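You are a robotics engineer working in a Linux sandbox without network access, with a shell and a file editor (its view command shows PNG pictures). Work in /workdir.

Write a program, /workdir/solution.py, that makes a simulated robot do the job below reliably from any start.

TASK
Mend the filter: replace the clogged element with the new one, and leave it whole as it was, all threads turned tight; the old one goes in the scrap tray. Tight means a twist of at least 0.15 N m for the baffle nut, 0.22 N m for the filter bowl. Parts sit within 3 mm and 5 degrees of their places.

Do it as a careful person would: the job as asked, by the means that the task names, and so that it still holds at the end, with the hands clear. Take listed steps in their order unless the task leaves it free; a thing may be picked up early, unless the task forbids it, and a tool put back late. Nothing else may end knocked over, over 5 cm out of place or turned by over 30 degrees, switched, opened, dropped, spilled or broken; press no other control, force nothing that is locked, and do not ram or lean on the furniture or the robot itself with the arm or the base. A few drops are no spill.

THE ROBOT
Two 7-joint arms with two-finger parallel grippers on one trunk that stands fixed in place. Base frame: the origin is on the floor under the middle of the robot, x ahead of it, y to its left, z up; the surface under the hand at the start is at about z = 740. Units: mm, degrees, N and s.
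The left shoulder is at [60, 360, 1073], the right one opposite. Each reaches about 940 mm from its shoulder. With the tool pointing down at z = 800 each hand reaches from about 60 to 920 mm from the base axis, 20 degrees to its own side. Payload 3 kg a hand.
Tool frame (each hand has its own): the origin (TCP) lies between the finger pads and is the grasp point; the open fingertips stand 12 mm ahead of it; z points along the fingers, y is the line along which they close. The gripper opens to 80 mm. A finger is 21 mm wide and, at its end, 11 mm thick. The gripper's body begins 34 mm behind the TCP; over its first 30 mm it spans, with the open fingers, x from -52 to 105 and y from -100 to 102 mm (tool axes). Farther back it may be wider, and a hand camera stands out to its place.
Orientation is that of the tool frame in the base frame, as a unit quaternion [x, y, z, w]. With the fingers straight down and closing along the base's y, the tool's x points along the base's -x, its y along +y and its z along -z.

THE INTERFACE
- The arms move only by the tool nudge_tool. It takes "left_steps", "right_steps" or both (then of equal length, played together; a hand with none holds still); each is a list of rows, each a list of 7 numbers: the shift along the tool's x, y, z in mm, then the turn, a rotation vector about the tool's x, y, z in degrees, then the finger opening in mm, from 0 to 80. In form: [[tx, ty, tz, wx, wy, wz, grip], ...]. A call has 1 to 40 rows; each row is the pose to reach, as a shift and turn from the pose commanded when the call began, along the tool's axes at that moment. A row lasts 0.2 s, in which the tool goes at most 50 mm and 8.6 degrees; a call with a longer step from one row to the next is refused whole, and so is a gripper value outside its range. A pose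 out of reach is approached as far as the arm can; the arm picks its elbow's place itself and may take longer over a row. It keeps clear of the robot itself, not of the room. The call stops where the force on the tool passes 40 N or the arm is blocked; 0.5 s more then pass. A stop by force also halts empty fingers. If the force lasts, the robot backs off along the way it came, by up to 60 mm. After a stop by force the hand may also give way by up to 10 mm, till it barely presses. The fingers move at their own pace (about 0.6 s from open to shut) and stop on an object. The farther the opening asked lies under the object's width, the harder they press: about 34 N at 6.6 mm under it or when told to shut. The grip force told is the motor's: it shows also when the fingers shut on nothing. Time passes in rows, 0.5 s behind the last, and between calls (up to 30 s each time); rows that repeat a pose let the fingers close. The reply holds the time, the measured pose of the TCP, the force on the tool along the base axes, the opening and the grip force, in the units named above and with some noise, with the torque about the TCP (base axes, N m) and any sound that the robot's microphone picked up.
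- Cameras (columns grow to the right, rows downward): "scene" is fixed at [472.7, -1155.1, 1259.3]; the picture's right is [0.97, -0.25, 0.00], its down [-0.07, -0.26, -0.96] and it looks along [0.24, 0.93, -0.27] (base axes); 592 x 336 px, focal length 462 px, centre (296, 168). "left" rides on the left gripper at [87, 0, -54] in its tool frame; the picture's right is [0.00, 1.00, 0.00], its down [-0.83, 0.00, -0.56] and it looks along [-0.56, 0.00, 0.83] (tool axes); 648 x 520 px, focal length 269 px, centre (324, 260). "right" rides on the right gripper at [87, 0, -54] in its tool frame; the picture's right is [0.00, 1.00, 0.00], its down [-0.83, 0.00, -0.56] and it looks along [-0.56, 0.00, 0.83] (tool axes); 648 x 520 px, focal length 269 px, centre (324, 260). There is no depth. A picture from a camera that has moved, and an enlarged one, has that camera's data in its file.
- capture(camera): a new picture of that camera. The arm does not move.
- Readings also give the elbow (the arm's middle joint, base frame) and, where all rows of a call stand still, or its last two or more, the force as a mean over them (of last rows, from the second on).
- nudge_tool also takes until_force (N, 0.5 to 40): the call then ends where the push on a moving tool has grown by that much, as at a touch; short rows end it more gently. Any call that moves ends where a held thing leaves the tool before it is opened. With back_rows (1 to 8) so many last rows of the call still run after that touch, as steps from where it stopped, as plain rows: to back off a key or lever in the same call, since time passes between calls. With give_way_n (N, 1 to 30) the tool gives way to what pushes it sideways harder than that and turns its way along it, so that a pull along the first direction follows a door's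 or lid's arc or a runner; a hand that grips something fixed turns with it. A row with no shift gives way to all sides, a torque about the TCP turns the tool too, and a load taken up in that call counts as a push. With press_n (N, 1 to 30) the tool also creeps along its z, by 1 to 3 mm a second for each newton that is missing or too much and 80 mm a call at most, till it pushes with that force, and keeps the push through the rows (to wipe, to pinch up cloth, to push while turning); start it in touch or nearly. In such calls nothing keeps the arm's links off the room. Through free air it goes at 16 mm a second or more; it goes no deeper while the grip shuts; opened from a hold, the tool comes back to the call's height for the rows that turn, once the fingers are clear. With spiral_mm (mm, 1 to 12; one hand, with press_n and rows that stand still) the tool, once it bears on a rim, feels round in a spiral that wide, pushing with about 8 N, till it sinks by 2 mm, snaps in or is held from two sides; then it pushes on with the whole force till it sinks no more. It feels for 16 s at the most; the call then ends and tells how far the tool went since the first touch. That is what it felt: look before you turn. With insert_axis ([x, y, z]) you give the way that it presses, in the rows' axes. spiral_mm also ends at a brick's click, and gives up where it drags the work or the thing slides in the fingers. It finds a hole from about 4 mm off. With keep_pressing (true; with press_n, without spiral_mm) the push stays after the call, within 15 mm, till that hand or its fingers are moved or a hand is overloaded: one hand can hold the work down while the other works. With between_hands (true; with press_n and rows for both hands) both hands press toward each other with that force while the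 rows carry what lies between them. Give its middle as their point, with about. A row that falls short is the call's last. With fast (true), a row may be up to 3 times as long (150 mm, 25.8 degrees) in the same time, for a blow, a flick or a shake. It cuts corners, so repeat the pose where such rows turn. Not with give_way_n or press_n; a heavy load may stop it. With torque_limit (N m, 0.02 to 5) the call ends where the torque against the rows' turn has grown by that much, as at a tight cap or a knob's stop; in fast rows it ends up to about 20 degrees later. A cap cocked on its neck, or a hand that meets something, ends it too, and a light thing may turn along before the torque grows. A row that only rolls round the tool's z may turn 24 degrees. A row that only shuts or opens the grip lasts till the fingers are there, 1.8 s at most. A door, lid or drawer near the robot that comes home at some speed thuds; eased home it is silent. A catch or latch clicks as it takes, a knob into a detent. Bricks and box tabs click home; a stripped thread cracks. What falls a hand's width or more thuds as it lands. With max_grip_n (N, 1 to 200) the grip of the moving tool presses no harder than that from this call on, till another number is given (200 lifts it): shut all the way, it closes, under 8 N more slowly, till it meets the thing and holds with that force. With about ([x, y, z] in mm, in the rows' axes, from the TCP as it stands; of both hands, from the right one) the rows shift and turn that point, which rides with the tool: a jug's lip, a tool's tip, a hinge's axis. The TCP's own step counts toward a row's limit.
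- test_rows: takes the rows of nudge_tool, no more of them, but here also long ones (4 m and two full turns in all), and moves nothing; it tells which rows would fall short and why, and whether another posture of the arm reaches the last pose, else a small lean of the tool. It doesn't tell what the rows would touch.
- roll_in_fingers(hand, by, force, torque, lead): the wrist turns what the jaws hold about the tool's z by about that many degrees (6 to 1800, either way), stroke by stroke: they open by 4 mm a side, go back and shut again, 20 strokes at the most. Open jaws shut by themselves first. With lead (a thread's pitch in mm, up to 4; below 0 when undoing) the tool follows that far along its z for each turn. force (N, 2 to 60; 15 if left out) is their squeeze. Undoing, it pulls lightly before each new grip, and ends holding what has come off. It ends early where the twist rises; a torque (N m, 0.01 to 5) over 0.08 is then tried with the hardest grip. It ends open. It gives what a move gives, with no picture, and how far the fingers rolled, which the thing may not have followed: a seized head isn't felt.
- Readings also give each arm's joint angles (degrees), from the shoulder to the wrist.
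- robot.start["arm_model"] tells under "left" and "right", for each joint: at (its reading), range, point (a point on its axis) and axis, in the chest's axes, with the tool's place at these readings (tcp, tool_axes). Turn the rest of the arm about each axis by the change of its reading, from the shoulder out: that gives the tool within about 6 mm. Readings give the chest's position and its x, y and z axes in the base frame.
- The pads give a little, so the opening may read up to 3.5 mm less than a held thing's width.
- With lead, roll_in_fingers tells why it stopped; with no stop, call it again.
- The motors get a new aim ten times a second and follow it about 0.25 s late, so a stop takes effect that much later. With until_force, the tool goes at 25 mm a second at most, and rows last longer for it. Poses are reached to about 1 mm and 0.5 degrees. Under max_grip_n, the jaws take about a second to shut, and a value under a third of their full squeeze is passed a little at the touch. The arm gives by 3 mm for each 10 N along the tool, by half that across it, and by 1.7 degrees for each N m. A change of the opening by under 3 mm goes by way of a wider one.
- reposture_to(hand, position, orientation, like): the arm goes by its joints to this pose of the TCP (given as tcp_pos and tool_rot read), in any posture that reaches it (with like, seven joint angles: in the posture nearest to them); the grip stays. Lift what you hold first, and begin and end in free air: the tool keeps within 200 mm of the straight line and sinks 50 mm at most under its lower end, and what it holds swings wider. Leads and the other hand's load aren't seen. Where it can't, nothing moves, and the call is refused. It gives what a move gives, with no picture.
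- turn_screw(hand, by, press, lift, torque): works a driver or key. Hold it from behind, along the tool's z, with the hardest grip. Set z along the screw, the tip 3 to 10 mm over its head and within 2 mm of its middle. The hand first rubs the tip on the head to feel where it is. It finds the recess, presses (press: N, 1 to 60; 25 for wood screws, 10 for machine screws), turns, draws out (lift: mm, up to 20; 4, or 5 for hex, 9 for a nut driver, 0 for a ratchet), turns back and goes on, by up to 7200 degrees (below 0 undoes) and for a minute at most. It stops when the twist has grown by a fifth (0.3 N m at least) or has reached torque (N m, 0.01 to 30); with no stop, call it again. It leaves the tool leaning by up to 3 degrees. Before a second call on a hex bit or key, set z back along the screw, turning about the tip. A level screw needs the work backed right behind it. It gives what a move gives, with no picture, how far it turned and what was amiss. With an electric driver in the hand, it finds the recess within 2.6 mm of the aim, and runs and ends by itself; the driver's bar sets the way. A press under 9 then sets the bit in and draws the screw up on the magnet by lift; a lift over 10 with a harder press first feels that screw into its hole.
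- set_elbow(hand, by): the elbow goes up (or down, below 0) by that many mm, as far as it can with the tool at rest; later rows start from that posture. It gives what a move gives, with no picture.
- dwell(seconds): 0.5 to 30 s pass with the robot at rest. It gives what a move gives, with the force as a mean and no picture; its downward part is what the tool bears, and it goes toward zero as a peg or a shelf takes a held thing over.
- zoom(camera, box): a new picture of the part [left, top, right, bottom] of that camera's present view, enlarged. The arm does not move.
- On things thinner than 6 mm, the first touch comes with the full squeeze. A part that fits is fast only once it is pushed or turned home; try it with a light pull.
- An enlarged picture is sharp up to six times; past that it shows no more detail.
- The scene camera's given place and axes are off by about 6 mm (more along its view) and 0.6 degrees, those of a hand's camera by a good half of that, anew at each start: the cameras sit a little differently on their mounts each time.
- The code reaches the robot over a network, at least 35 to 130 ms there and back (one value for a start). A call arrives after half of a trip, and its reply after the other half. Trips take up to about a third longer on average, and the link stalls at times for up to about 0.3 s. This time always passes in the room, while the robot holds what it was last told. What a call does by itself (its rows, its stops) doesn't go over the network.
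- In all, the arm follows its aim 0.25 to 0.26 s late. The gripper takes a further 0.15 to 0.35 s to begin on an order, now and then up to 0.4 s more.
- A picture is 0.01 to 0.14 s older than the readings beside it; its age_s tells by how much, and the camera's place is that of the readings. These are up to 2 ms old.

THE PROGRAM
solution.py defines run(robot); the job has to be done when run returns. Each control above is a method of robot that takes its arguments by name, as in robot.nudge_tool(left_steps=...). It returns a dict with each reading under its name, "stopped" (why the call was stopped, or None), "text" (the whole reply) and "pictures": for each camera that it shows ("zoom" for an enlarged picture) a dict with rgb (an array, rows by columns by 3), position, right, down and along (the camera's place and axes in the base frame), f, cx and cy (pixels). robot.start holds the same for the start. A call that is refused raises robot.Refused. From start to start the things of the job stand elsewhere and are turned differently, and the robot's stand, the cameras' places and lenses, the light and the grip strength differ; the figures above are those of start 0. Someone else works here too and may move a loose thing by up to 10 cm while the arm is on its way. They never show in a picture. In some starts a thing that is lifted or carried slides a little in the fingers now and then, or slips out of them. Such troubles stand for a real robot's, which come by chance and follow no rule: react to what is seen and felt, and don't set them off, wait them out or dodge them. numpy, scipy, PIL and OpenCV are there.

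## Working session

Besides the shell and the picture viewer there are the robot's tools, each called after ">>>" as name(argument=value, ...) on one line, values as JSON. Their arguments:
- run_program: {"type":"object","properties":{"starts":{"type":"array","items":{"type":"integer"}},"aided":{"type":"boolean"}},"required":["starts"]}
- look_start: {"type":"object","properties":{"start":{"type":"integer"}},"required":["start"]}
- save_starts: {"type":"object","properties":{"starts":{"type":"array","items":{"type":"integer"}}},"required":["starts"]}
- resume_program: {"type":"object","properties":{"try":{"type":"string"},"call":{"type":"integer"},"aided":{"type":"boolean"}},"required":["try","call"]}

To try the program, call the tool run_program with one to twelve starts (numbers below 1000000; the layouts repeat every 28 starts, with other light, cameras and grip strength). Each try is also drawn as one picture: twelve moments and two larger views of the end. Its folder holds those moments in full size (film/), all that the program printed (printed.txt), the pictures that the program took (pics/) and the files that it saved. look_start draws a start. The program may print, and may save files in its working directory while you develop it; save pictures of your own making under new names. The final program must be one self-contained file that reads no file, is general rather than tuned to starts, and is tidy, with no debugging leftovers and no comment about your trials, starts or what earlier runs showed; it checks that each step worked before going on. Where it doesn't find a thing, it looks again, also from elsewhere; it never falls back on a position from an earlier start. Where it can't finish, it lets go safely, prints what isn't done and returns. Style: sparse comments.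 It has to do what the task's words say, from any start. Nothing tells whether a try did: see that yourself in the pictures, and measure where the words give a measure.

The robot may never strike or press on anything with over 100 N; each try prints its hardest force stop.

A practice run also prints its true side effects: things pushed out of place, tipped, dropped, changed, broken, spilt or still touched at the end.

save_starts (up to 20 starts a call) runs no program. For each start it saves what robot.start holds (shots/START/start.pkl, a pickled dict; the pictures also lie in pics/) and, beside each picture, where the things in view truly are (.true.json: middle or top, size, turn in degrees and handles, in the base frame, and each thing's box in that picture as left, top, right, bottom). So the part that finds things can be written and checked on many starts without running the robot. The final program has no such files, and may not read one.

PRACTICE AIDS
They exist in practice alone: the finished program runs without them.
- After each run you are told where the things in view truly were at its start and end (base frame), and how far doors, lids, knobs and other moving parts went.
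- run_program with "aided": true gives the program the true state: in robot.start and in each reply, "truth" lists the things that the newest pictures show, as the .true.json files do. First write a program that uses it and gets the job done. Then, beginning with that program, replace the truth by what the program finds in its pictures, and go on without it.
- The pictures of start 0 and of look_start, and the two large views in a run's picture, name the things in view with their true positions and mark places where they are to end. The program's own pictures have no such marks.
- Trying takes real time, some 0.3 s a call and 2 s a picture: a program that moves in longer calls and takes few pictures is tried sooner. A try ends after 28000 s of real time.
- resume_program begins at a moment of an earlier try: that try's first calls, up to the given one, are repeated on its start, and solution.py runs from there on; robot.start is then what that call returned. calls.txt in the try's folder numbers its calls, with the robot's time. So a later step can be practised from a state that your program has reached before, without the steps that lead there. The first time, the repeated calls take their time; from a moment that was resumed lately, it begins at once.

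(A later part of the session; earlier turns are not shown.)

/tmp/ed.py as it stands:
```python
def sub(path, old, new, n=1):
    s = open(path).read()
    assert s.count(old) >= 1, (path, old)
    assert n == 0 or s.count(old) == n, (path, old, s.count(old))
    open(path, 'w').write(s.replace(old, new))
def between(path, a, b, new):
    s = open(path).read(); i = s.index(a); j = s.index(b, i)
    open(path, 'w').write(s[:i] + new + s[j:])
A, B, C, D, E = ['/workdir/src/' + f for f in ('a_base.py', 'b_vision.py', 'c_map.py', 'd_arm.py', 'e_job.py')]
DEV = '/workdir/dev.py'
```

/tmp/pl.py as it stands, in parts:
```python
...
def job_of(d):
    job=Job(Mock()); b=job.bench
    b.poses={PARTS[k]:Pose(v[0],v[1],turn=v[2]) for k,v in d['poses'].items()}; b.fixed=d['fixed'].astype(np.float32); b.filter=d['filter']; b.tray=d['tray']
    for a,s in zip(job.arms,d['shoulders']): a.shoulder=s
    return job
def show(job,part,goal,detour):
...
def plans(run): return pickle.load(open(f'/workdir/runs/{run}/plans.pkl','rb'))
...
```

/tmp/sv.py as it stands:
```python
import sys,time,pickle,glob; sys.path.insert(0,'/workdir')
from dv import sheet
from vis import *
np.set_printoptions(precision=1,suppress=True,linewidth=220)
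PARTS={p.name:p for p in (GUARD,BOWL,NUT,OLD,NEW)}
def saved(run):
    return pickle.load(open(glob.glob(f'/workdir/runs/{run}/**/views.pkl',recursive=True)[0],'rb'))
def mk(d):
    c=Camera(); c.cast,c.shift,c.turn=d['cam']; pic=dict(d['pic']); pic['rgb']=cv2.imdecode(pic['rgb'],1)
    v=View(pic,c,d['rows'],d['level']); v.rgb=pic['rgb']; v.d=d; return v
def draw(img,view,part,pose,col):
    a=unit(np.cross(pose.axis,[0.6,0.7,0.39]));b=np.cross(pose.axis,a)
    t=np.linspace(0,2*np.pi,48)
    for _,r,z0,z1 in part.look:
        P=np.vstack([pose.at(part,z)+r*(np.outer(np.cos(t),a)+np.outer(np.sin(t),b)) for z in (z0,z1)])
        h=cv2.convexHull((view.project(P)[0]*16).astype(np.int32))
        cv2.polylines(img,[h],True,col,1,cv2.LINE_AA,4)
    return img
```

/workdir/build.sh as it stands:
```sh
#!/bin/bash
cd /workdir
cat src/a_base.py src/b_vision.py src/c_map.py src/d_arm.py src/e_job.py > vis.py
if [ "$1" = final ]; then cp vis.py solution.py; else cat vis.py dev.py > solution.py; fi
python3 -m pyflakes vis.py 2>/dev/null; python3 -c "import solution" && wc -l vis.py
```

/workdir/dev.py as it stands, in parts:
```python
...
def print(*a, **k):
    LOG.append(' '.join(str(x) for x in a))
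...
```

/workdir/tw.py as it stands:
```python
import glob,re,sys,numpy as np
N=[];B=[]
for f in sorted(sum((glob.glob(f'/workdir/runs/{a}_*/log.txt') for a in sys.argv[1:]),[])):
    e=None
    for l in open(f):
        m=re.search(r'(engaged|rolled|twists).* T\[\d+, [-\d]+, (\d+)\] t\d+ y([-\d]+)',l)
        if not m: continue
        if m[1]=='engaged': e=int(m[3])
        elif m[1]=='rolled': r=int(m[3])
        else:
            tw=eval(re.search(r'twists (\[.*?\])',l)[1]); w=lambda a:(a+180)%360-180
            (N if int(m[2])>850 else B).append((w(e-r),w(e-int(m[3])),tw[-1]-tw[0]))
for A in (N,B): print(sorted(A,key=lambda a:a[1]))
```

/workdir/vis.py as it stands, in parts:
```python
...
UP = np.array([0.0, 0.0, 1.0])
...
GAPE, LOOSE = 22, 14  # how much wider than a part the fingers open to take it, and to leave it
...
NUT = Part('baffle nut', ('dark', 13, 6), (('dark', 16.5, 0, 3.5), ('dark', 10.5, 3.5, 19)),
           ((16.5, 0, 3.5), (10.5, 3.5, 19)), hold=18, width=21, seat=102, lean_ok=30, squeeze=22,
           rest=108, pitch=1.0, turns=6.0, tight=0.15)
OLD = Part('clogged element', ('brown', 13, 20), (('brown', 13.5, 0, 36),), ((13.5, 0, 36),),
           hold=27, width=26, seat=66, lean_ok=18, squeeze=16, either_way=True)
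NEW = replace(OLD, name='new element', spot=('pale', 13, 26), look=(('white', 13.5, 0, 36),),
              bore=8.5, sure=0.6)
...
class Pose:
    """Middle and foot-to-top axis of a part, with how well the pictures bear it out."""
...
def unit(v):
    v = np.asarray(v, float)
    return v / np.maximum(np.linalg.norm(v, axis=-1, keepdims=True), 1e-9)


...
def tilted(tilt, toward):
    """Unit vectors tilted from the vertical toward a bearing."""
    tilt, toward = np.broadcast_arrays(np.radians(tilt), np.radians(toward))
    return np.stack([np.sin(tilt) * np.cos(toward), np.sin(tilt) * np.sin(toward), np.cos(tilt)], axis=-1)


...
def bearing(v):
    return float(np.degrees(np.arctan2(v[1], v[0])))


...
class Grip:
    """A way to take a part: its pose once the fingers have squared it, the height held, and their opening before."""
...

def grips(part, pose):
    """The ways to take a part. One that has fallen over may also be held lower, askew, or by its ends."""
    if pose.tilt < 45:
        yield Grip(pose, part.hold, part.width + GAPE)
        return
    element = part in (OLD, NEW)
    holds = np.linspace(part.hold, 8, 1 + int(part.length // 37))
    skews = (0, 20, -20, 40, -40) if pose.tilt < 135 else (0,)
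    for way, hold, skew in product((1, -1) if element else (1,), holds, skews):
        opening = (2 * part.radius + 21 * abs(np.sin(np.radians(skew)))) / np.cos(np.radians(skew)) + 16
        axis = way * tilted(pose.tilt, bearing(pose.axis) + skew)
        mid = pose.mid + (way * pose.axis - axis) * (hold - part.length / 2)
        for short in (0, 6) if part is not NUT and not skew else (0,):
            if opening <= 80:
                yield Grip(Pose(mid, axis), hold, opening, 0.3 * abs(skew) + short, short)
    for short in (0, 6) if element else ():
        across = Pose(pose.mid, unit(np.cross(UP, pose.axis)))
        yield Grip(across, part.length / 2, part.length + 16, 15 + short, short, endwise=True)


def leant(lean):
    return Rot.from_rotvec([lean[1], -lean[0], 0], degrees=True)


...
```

View /tmp/o.png

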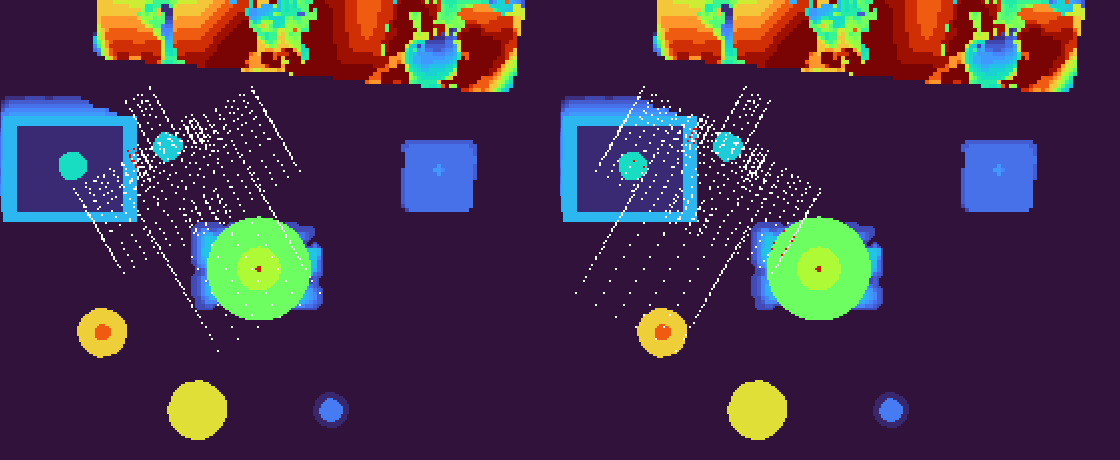

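```bash
cd /tmp && cat > p43.py <<'EOF'
from ed import *
between(D, 'def grips(part, pose)', 'def leant', '''def roomy_grips(part, pose):
    """The ways to take a part. One that has fallen over may also be held lower, askew, or by its ends."""
    if pose.tilt < 45:
        yield Grip(pose, part.hold, part.width + GAPE)
        return
    element = part in (OLD, NEW)
    holds = np.linspace(part.hold, 8, 1 + int(part.length // 37))
    skews = (0, 20, -20, 40, -40) if pose.tilt < 135 else (0,)
    for way, hold, skew in product((1, -1) if element else (1,), holds, skews):
        span = (2 * part.radius + 21 * abs(np.sin(np.radians(skew)))) / np.cos(np.radians(skew))
        axis = way * tilted(pose.tilt, bearing(pose.axis) + skew)
        mid = pose.mid + (way * pose.axis - axis) * (hold - part.length / 2)
        yield Grip(Pose(mid, axis), hold, span + 18, 0.3 * abs(skew))
    if element:
        yield Grip(Pose(pose.mid, unit(np.cross(UP, pose.axis))), part.length / 2, part.length + 18, 15, endwise=True)


def grips(part, pose):
    """Each grip as it is, and for tight places with the fingertips less wide apart."""
    for grip in roomy_grips(part, pose):
        tight = replace(grip, opening=grip.opening - 10, cost=grip.cost + 10, short=0 if part is NUT else 5)
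        yield from (way for way in (grip, tight) if way.opening <= 80)


''')
EOF
python3 p43.py; cd /workdir; ./build.sh; cd /tmp; cat > t36.py <<'EOF'
from pl import *
for run,k in (('035_start5',-7),('026_start10',[i for i,d in enumerate(plans('026_start10')) if d['n']==319][0]),('026_start10',[i for i,d in enumerate(plans('026_start10')) if d['n']==162][0]),('026_start7',-3)):
    d=plans(run)[k]; job=job_of(d); part=PARTS[d['part']]
    r=show(job,part,d['goal'] and Pose(*d['goal'],slack=d['tilt']),20); v=next(iter(r.values())); print('     ',v[2],v[3].opening,v[3].short)
EOF
python3 t36.py | cut -c1-200
```

```text
1375 vis.py
  element [852.   0. 758.] t0 az0 | goal:65(take 59 r l30 h27 k33) up:89(take 59 r l30 h27 k33) 3s [array([730., -91.])]
      Aim(p=array([850.2,  -1. , 771.3]), yaw=np.float64(210.00000000000006), lean=array([26., 15.])) 38 5
  element [824.  16. 754.] t90 az17 | goal:178(take 152 l l20 h27 k33) lie:196(take 116 l l25 h27 k20) 4s [array([830., 101.])]
      Aim(p=array([814. ,  13.1, 758.2]), yaw=np.float64(16.745754920915715), lean=array([19.2,  5.8])) 35.0 5
  fle nut [ 780. -203.  750.] t0 az0 | up:59(take 28 r l5 h18 k0) 3s [array([ 798., -318.])]
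      Aim(p=array([ 779.6, -202.7,  758. ]), yaw=np.float64(75.0), lean=array([-1.3, -4.8])) 43 0.0
  element [724. -89. 754.] t90 az-114 | lie:164(take 81 r l0 h27 k53) up:276(take 225 r l20 h27 k20) 3s [array([ 590., -220.])]
      Aim(p=array([728. , -81.2, 758.5]), yaw=np.float64(85.83943867237099), lean=array([-0., -0.])) 44.376174776439875 5
```

```bash
cd /workdir && sed -i 's/^JUGGLE = .*/JUGGLE = ()/' dev.py && ./build.sh && cat > sm.sh <<'EOF'
#!/bin/bash
for d in runs/$1_*; do f=$d/log.txt; [ -f $f ] || f=$d/printed.txt; echo "${d#runs/}: $(grep -E "Trouble|Stopped|Error|END|tightened|left the tool" $f | sed -E 's/Trouble on the way to ([a-z]+)[^:]*: /\1: /; s/The (baffle|filter) (nut|bowl) is tightened to ([0-9.]+) N m./\2 \3/; s/Not done.*//; s/ +t[0-9]+ [rl] (\[[^]]*\]).*left the tool.*/\1/; s/ from the fingers//; s/something is in the way/BUMP/; s/ cpu.*//; s/the (bowl|filter|baffle|clogged|new) (guard|bowl|nut|element)/\1 \2/' | cut -c1-110 | tr '\n' ' ')"; done
EOF
chmod +x sm.sh
```

```text
1375 vis.py
```

>>> run_program(starts=[2001,2002,2003,2004,2005,2006,2007,2008,2009,2010,2011,2012], aided=true)

```text
start 2001: the program ran to its end; ended at 1422 s after 709 calls; force stops 0; side effects: none; picture: runs/036_start2001/film.png
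truly, at the start (base frame, mm): new element middle [652.0, -104.0, 752.0], turned 80.0 degrees; baffle nut middle [730.0, -90.0, 852.0], turned -90.0 degrees; filter bowl middle [730.0, -90.0, 847.0], turned -90.0 degrees; bowl guard middle [730.0, -90.0, 834.0], turned -90.0 degrees; clogged element middle [730.0, -90.0, 824.0], turned -90.0 degrees; flt scrap top [830.0, 100.0, 744.0], turned -90.0 degrees; front cap middle [689.0, -485.0, 766.0], turned -90.0 degrees; black barrel middle [802.0, -473.0, 809.0], turned 0.0 degrees; spares block middle [820.0, -270.0, 751.0], turned -90.0 degrees; buffer ring middle [695.0, -555.0, 766.0], turned 0.0 degrees
truly, at the end (base frame, mm): new element middle [730.0, -91.0, 824.0], turned -113.0 degrees; baffle nut middle [730.0, -90.0, 852.0], turned -126.0 degrees; filter bowl middle [730.0, -90.0, 848.0], turned -74.0 degrees; bowl guard middle [730.0, -90.0, 834.0], turned -90.0 degrees; clogged element middle [831.0, 101.0, 762.0], turned -86.0 degrees; flt scrap top [830.0, 100.0, 744.0], turned -90.0 degrees; front cap middle [689.0, -485.0, 766.0], turned -90.0 degrees; buffer ring middle [695.0, -555.0, 766.0], turned 0.0 degrees; black barrel middle [802.0, -473.0, 809.0], turned 0.0 degrees; barrel board middle [740.0, -510.0, 752.0], turned -90.0 degrees

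start 2002: the program ran to its end; ended at 1664 s after 828 calls; force stops 0; side effects: none; picture: runs/036_start2002/film.png
truly, at the start (base frame, mm): new element middle [815.0, -52.0, 758.0], turned -150.0 degrees; baffle nut middle [730.0, 10.0, 852.0], turned -90.0 degrees; filter bowl middle [730.0, 10.0, 847.0], turned -90.0 degrees; bowl guard middle [730.0, 10.0, 834.0], turned -90.0 degrees; clogged element middle [730.0, 10.0, 824.0], turned -90.0 degrees; flt scrap top [830.0, 200.0, 744.0], turned -90.0 degrees; front cap middle [689.0, -385.0, 766.0], turned -90.0 degrees; black barrel middle [802.0, -373.0, 809.0], turned 0.0 degrees; buffer ring middle [695.0, -455.0, 766.0], turned 0.0 degrees; barrel board middle [740.0, -410.0, 752.0], turned -90.0 degrees; piston rod middle [802.0, -452.0, 843.0], turned 0.0 degrees; scrap tray middle [830.0, 200.0, 755.0], turned -90.0 degrees; spares block middle [820.0, -170.0, 751.0], turned -90.0 degrees
truly, at the end (base frame, mm): new element middle [730.0, 11.0, 824.0], turned -138.0 degrees; baffle nut middle [730.0, 10.0, 852.0], turned -141.0 degrees; filter bowl middle [730.0, 10.0, 847.0], turned 7.0 degrees; bowl guard middle [730.0, 10.0, 834.0], turned -91.0 degrees; clogged element middle [835.0, 199.0, 762.0], turned -89.0 degrees; flt scrap top [830.0, 200.0, 744.0], turned -90.0 degrees; front cap middle [689.0, -385.0, 766.0], turned -90.0 degrees; buffer ring middle [695.0, -455.0, 766.0], turned 0.0 degrees; black barrel middle [802.0, -373.0, 809.0], turned 0.0 degrees; barrel board middle [740.0, -410.0, 752.0], turned -90.0 degrees; rear cap middle [693.0, -580.0, 837.0], turned -90.0 degrees; piston rod middle [802.0, -452.0, 843.0], turned 0.0 degrees

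start 2003: the program ran to its end; ended at 1913 s after 701 calls; force stops 0; side effects: none; picture: runs/036_start2003/film.png
truly, at the start (base frame, mm): new element middle [734.0, -142.0, 758.0], turned 5.0 degrees; baffle nut middle [730.0, 10.0, 852.0], turned -90.0 degrees; filter bowl middle [730.0, 10.0, 847.0], turned -90.0 degrees; bowl guard middle [730.0, 10.0, 834.0], turned -90.0 degrees; clogged element middle [730.0, 10.0, 824.0], turned -90.0 degrees; flt scrap top [830.0, 200.0, 744.0], turned -90.0 degrees; black barrel middle [802.0, -373.0, 809.0], turned 0.0 degrees; front cap middle [689.0, -385.0, 766.0], turned -90.0 degrees; buffer ring middle [695.0, -455.0, 766.0], turned 0.0 degrees; spares block middle [820.0, -170.0, 751.0], turned -90.0 degrees; barrel board middle [740.0, -410.0, 752.0], turned -90.0 degrees; piston rod middle [802.0, -452.0, 843.0], turned 0.0 degrees
truly, at the end (base frame, mm): new element middle [730.0, 11.0, 824.0], turned 7.0 degrees; baffle nut middle [730.0, 10.0, 852.0], turned -51.0 degrees; filter bowl middle [730.0, 10.0, 848.0], turned -36.0 degrees; bowl guard middle [730.0, 10.0, 834.0], turned -88.0 degrees; clogged element middle [833.0, 200.0, 762.0], turned -104.0 degrees; flt scrap top [830.0, 200.0, 744.0], turned -90.0 degrees; front cap middle [689.0, -385.0, 766.0], turned -90.0 degrees; buffer ring middle [695.0, -455.0, 766.0], turned 0.0 degrees; black barrel middle [802.0, -373.0, 809.0], turned 0.0 degrees; barrel board middle [740.0, -410.0, 752.0], turned -90.0 degrees; rear cap middle [693.0, -580.0, 837.0], turned -90.0 degrees; piston rod middle [802.0, -452.0, 843.0], turned 0.0 degrees

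start 2004: the program ran to its end; ended at 1238 s after 502 calls; force stops 0; side effects: none; picture: runs/036_start2004/film.png
truly, at the start (base frame, mm): new element middle [651.0, -177.0, 752.0], turned -111.0 degrees; baffle nut middle [730.0, -40.0, 852.0], turned -90.0 degrees; filter bowl middle [730.0, -40.0, 847.0], turned -90.0 degrees; bowl guard middle [730.0, -40.0, 834.0], turned -90.0 degrees; clogged element middle [730.0, -40.0, 824.0], turned -90.0 degrees; flt scrap top [830.0, 150.0, 744.0], turned -90.0 degrees; spares block middle [722.0, -194.0, 751.0], turned -116.0 degrees; scrap tray middle [830.0, 150.0, 755.0], turned -90.0 degrees; front cap middle [689.0, -435.0, 766.0], turned -90.0 degrees
truly, at the end (base frame, mm): new element middle [729.0, -40.0, 824.0], turned 157.0 degrees; baffle nut middle [730.0, -40.0, 852.0], turned -126.0 degrees; filter bowl middle [730.0, -40.0, 848.0], turned -105.0 degrees; bowl guard middle [730.0, -40.0, 834.0], turned -91.0 degrees; clogged element middle [832.0, 151.0, 762.0], turned -90.0 degrees; flt scrap top [830.0, 150.0, 744.0], turned -90.0 degrees; front cap middle [689.0, -435.0, 766.0], turned -90.0 degrees; buffer ring middle [695.0, -505.0, 766.0], turned 0.0 degrees; black barrel middle [802.0, -423.0, 809.0], turned 0.0 degrees; barrel board middle [740.0, -460.0, 752.0], turned -90.0 degrees

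start 2005: the program ran to its end; ended at 1303 s after 600 calls; force stops 0; side effects: none; picture: runs/036_start2005/film.png
truly, at the start (base frame, mm): new element middle [784.0, -246.0, 758.0], turned -23.0 degrees; baffle nut middle [730.0, 10.0, 852.0], turned -90.0 degrees; filter bowl middle [730.0, 10.0, 847.0], turned -90.0 degrees; bowl guard middle [730.0, 10.0, 834.0], turned -90.0 degrees; clogged element middle [730.0, 10.0, 824.0], turned -90.0 degrees; flt scrap top [869.0, -66.0, 744.0], turned 5.0 degrees; front cap middle [689.0, -385.0, 766.0], turned -90.0 degrees; black barrel middle [802.0, -373.0, 809.0], turned 0.0 degrees; buffer ring middle [695.0, -455.0, 766.0], turned 0.0 degrees; barrel board middle [740.0, -410.0, 752.0], turned -90.0 degrees; piston rod middle [802.0, -452.0, 843.0], turned 0.0 degrees; spares block middle [820.0, -170.0, 751.0], turned -90.0 degrees; rear cap middle [693.0, -580.0, 837.0], turned -90.0 degrees
truly, at the end (base frame, mm): new element middle [731.0, 10.0, 824.0], turned 53.0 degrees; baffle nut middle [730.0, 10.0, 852.0], turned -98.0 degrees; filter bowl middle [730.0, 10.0, 848.0], turned -61.0 degrees; bowl guard middle [730.0, 10.0, 834.0], turned -91.0 degrees; clogged element middle [869.0, -65.0, 762.0], turned -45.0 degrees; flt scrap top [869.0, -66.0, 744.0], turned 5.0 degrees; front cap middle [689.0, -385.0, 766.0], turned -90.0 degrees; buffer ring middle [695.0, -455.0, 766.0], turned 0.0 degrees; black barrel middle [802.0, -373.0, 809.0], turned 0.0 degrees; barrel board middle [740.0, -410.0, 752.0], turned -90.0 degrees; rear cap middle [693.0, -580.0, 837.0], turned -90.0 degrees; piston rod middle [802.0, -452.0, 843.0], turned 0.0 degrees

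start 2006: the program ran to its end; ended at 1200 s after 531 calls; force stops 0; side effects: none; picture: runs/036_start2006/film.png
truly, at the start (base frame, mm): new element middle [803.0, -263.0, 758.0], turned 34.0 degrees; baffle nut middle [730.0, 10.0, 852.0], turned -90.0 degrees; filter bowl middle [730.0, 10.0, 847.0], turned -90.0 degrees; bowl guard middle [730.0, 10.0, 834.0], turned -90.0 degrees; clogged element middle [730.0, 10.0, 824.0], turned -90.0 degrees; flt scrap top [830.0, 200.0, 744.0], turned -90.0 degrees; front cap middle [689.0, -385.0, 766.0], turned -90.0 degrees; black barrel middle [802.0, -373.0, 809.0], turned 0.0 degrees; spares block middle [820.0, -170.0, 751.0], turned -90.0 degrees; buffer ring middle [695.0, -455.0, 766.0], turned 0.0 degrees; barrel board middle [740.0, -410.0, 752.0], turned -90.0 degrees; piston rod middle [802.0, -452.0, 843.0], turned 0.0 degrees; scrap tray middle [830.0, 200.0, 755.0], turned -90.0 degrees
truly, at the end (base frame, mm): new element middle [731.0, 10.0, 824.0], turned 106.0 degrees; baffle nut middle [730.0, 10.0, 852.0], turned -98.0 degrees; filter bowl middle [730.0, 10.0, 847.0], turned -61.0 degrees; bowl guard middle [730.0, 10.0, 834.0], turned -90.0 degrees; clogged element middle [831.0, 199.0, 762.0], turned -88.0 degrees; flt scrap top [830.0, 200.0, 744.0], turned -90.0 degrees; front cap middle [689.0, -385.0, 766.0], turned -90.0 degrees; buffer ring middle [695.0, -455.0, 766.0], turned 0.0 degrees; black barrel middle [802.0, -373.0, 809.0], turned 0.0 degrees; barrel board middle [740.0, -410.0, 752.0], turned -90.0 degrees; rear cap middle [693.0, -580.0, 837.0], turned -90.0 degrees; piston rod middle [802.0, -452.0, 843.0], turned 0.0 degrees

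start 2007: the program ran to its end; ended at 1349 s after 579 calls; force stops 0; side effects: none; picture: runs/036_start2007/film.png
truly, at the start (base frame, mm): new element middle [708.0, 105.0, 758.0], turned 164.0 degrees; baffle nut middle [730.0, 10.0, 852.0], turned -90.0 degrees; filter bowl middle [730.0, 10.0, 847.0], turned -90.0 degrees; bowl guard middle [730.0, 10.0, 834.0], turned -90.0 degrees; clogged element middle [730.0, 10.0, 824.0], turned -90.0 degrees; flt scrap top [830.0, -36.0, 744.0], turned -93.0 degrees; front cap middle [689.0, -385.0, 766.0], turned -90.0 degrees; black barrel middle [802.0, -373.0, 809.0], turned 0.0 degrees; buffer ring middle [695.0, -455.0, 766.0], turned 0.0 degrees; piston rod middle [802.0, -452.0, 843.0], turned 0.0 degrees; barrel board middle [740.0, -410.0, 752.0], turned -90.0 degrees; spares block middle [820.0, -170.0, 751.0], turned -90.0 degrees; rear cap middle [693.0, -580.0, 837.0], turned -90.0 degrees
truly, at the end (base frame, mm): new element middle [730.0, 11.0, 824.0], turned 173.0 degrees; baffle nut middle [730.0, 10.0, 852.0], turned -99.0 degrees; filter bowl middle [730.0, 10.0, 848.0], turned -95.0 degrees; bowl guard middle [730.0, 10.0, 834.0], turned -90.0 degrees; clogged element middle [837.0, -35.0, 762.0], turned 65.0 degrees; flt scrap top [830.0, -36.0, 744.0], turned -93.0 degrees; front cap middle [689.0, -385.0, 766.0], turned -90.0 degrees; buffer ring middle [695.0, -455.0, 766.0], turned 0.0 degrees; black barrel middle [802.0, -373.0, 809.0], turned 0.0 degrees; barrel board middle [740.0, -410.0, 752.0], turned -90.0 degrees; rear cap middle [693.0, -580.0, 837.0], turned -90.0 degrees; piston rod middle [802.0, -452.0, 843.0], turned 0.0 degrees

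start 2008: the program ran to its end; ended at 1319 s after 572 calls; force stops 0; side effects: none; picture: runs/036_start2008/film.png
truly, at the start (base frame, mm): new element middle [685.0, -62.0, 758.0], turned -23.0 degrees; baffle nut middle [730.0, -140.0, 852.0], turned -90.0 degrees; filter bowl middle [730.0, -140.0, 847.0], turned -90.0 degrees; bowl guard middle [730.0, -140.0, 834.0], turned -90.0 degrees; clogged element middle [730.0, -140.0, 824.0], turned -90.0 degrees; flt scrap top [830.0, 50.0, 744.0], turned -90.0 degrees
truly, at the end (base frame, mm): new element middle [730.0, -141.0, 824.0], turned -8.0 degrees; filter bowl middle [730.0, -140.0, 847.0], turned -61.0 degrees; bowl guard middle [730.0, -140.0, 834.0], turned -90.0 degrees; clogged element middle [831.0, 51.0, 762.0], turned -105.0 degrees; flt scrap top [830.0, 50.0, 744.0], turned -90.0 degrees; front cap middle [689.0, -535.0, 766.0], turned -90.0 degrees

start 2009: the program ran to its end; ended at 1429 s after 668 calls; force stops 0; side effects: none; picture: runs/036_start2009/film.png
truly, at the start (base frame, mm): new element middle [789.0, -64.0, 758.0], turned -96.0 degrees; baffle nut middle [730.0, 10.0, 852.0], turned -90.0 degrees; filter bowl middle [730.0, 10.0, 847.0], turned -90.0 degrees; bowl guard middle [730.0, 10.0, 834.0], turned -90.0 degrees; clogged element middle [730.0, 10.0, 824.0], turned -90.0 degrees; flt scrap top [830.0, 200.0, 744.0], turned -90.0 degrees; front cap middle [689.0, -385.0, 766.0], turned -90.0 degrees; scrap tray middle [830.0, 200.0, 755.0], turned -90.0 degrees; black barrel middle [802.0, -373.0, 809.0], turned 0.0 degrees; buffer ring middle [695.0, -455.0, 766.0], turned 0.0 degrees; barrel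 board middle [740.0, -410.0, 752.0], turned -90.0 degrees; piston rod middle [802.0, -452.0, 843.0], turned 0.0 degrees
truly, at the end (base frame, mm): new element middle [730.0, 9.0, 824.0], turned -38.0 degrees; baffle nut middle [730.0, 10.0, 852.0], turned -114.0 degrees; filter bowl middle [730.0, 10.0, 848.0], turned -74.0 degrees; bowl guard middle [730.0, 10.0, 834.0], turned -91.0 degrees; clogged element middle [834.0, 198.0, 762.0], turned -86.0 degrees; flt scrap top [830.0, 200.0, 744.0], turned -90.0 degrees; front cap middle [689.0, -385.0, 766.0], turned -90.0 degrees; buffer ring middle [695.0, -455.0, 766.0], turned 0.0 degrees; black barrel middle [802.0, -373.0, 809.0], turned 0.0 degrees; barrel board middle [740.0, -410.0, 752.0], turned -90.0 degrees; rear cap middle [693.0, -580.0, 837.0], turned -90.0 degrees; piston rod middle [802.0, -452.0, 843.0], turned 0.0 degrees

start 2010: the program ran to its end; ended at 1252 s after 564 calls; force stops 0; side effects: none; picture: runs/036_start2010/film.png
truly, at the start (base frame, mm): new element middle [802.0, -72.0, 758.0], turned 136.0 degrees; baffle nut middle [730.0, -90.0, 852.0], turned -90.0 degrees; filter bowl middle [730.0, -90.0, 847.0], turned -90.0 degrees; bowl guard middle [730.0, -90.0, 834.0], turned -90.0 degrees; clogged element middle [730.0, -90.0, 824.0], turned -90.0 degrees; flt scrap top [830.0, 100.0, 744.0], turned -90.0 degrees; spares block middle [820.0, -270.0, 751.0], turned -90.0 degrees; front cap middle [689.0, -485.0, 766.0], turned -90.0 degrees; black barrel middle [802.0, -473.0, 809.0], turned 0.0 degrees; barrel board middle [740.0, -510.0, 752.0], turned -90.0 degrees; buffer ring middle [695.0, -555.0, 766.0], turned 0.0 degrees
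truly, at the end (base frame, mm): new element middle [730.0, -90.0, 824.0], turned 122.0 degrees; baffle nut middle [730.0, -90.0, 852.0], turned -107.0 degrees; filter bowl middle [730.0, -90.0, 848.0], turned -75.0 degrees; bowl guard middle [730.0, -90.0, 834.0], turned -89.0 degrees; clogged element middle [831.0, 99.0, 762.0], turned -91.0 degrees; flt scrap top [830.0, 100.0, 744.0], turned -90.0 degrees; front cap middle [689.0, -485.0, 766.0], turned -90.0 degrees; buffer ring middle [695.0, -555.0, 766.0], turned 0.0 degrees; black barrel middle [802.0, -473.0, 809.0], turned 0.0 degrees

start 2011: the program ran to its end; ended at 1418 s after 660 calls; force stops 0; side effects: none; picture: runs/036_start2011/film.png
truly, at the start (base frame, mm): new element middle [802.0, -124.0, 758.0], turned 155.0 degrees; baffle nut middle [730.0, -90.0, 852.0], turned -90.0 degrees; filter bowl middle [730.0, -90.0, 847.0], turned -90.0 degrees; bowl guard middle [730.0, -90.0, 834.0], turned -90.0 degrees; clogged element middle [730.0, -90.0, 824.0], turned -90.0 degrees; flt scrap top [830.0, 100.0, 744.0], turned -90.0 degrees; scrap tray middle [830.0, 100.0, 755.0], turned -90.0 degrees; front cap middle [689.0, -485.0, 766.0], turned -90.0 degrees
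truly, at the end (base frame, mm): new element middle [730.0, -89.0, 824.0], turned 142.0 degrees; baffle nut middle [730.0, -90.0, 852.0], turned -96.0 degrees; filter bowl middle [730.0, -90.0, 847.0], turned -76.0 degrees; bowl guard middle [730.0, -90.0, 834.0], turned -89.0 degrees; clogged element middle [831.0, 99.0, 762.0], turned -89.0 degrees; flt scrap top [830.0, 100.0, 744.0], turned -90.0 degrees; front cap middle [689.0, -485.0, 766.0], turned -90.0 degrees; buffer ring middle [695.0, -555.0, 766.0], turned 0.0 degrees; black barrel middle [802.0, -473.0, 809.0], turned 0.0 degrees; barrel board middle [740.0, -510.0, 752.0], turned -90.0 degrees

start 2012: the program ran to its end; ended at 1319 s after 579 calls; force stops 0; side effects: none; picture: runs/036_start2012/film.png
truly, at the start (base frame, mm): new element middle [720.0, -127.0, 758.0], turned -61.0 degrees; baffle nut middle [730.0, 10.0, 852.0], turned -90.0 degrees; filter bowl middle [730.0, 10.0, 847.0], turned -90.0 degrees; bowl guard middle [730.0, 10.0, 834.0], turned -90.0 degrees; clogged element middle [730.0, 10.0, 824.0], turned -90.0 degrees; flt scrap top [830.0, 200.0, 744.0], turned -90.0 degrees; front cap middle [689.0, -385.0, 766.0], turned -90.0 degrees; black barrel middle [802.0, -373.0, 809.0], turned 0.0 degrees; buffer ring middle [695.0, -455.0, 766.0], turned 0.0 degrees
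truly, at the end (base frame, mm): new element middle [730.0, 9.0, 824.0], turned -60.0 degrees; baffle nut middle [730.0, 10.0, 852.0], turned -126.0 degrees; filter bowl middle [730.0, 10.0, 847.0], turned -106.0 degrees; bowl guard middle [730.0, 10.0, 834.0], turned -90.0 degrees; clogged element middle [826.0, 202.0, 762.0], turned -157.0 degrees; flt scrap top [830.0, 200.0, 744.0], turned -90.0 degrees; front cap middle [689.0, -385.0, 766.0], turned -90.0 degrees; buffer ring middle [695.0, -455.0, 766.0], turned 0.0 degrees; black barrel middle [802.0, -373.0, 809.0], turned 0.0 degrees; barrel board middle [740.0, -410.0, 752.0], turned -90.0 degrees; rear cap middle [693.0, -580.0, 837.0], turned -90.0 degrees; piston rod middle [802.0, -452.0, 843.0], turned 0.0 degrees
```

```bash
cd /workdir && ./sm.sh 036; python3 tw.py 036
```

```text
036_start2001: nut 0.25 bowl 0.36 END t 1422.4 elbows [364. 419.  40.  44.] 
036_start2002: take: filter bowl slipped. nut 0.22 bowl 0.40 END t 1664.2 elbows [364. 378.  41.  41.] 
036_start2003: fit: baffle nut did not run home in 3660 degrees (). nut 0.22 bowl 0.28 fit: bowl guard is not where it was. fit: bowl guard did not snap in as it was. END t 1913.1 elbows [369. 376.  40.  42.] 
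036_start2004: nut 0.23 bowl 0.31 END t 1237.8 elbows [368. 468.  41.  51.] 
036_start2005: fit: the fingers shut to 0 mm, which is not baffle nut. nut 0.22 bowl 0.33 END t 1303.0 elbows [366. 396.  44.  41.] 
036_start2006: nut 0.23 bowl 0.31 END t 1199.6 elbows [363. 395.  42.  41.] 
036_start2007: nut 0.25 bowl 0.30 fit: bowl guard is not where it was. END t 1349.4 elbows [363. 378.  43.  39.] 
036_start2008: nut 0.25 bowl 0.51 END t 1318.8 elbows [362. 435.  40.  43.] 
036_start2009: fit: new element is not where it was. nut 0.23 bowl 0.31 END t 1428.6 elbows [366. 381.  40.  44.] 
036_start2010: fit: baffle nut is not where it was. nut 0.23 bowl 0.31 END t 1251.6 elbows [362. 421.  39.  42.] 
036_start2011: nut 0.26 bowl 0.32 fit: bowl guard did not snap in as it was. END t 1418.0 elbows [366. 415.  41.  43.] 
036_start2012: [772.1, 94.1, 854.5] put: clogged element slipped. put: clogged element is not where it was. nut 0.24 bowl 0.31 END t 1319.0 elbows [417. 375.  40.  43.] 
[(8, 28, 23.0), (23, 28, 24.0), (11, 29, 22.0), (10, 29, 23.0), (10, 30, 22.0), (11, 30, 23.0), (14, 31, 25.0), (10, 31, 24.0), (13, 32, 26.0), (11, 33, 24.0), (10, 33, 25.0), (12, 36, 22.0)]
[(-6, -4, 30.0), (-4, -1, 36.0), (-2, -1, 30.0), (0, 0, 31.0), (0, 0, 51.0), (0, 0, 31.0), (-2, 1, 28.0), (0, 1, 33.0), (0, 1, 31.0), (1, 1, 33.0), (0, 1, 31.0), (1, 2, 40.0)]
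```

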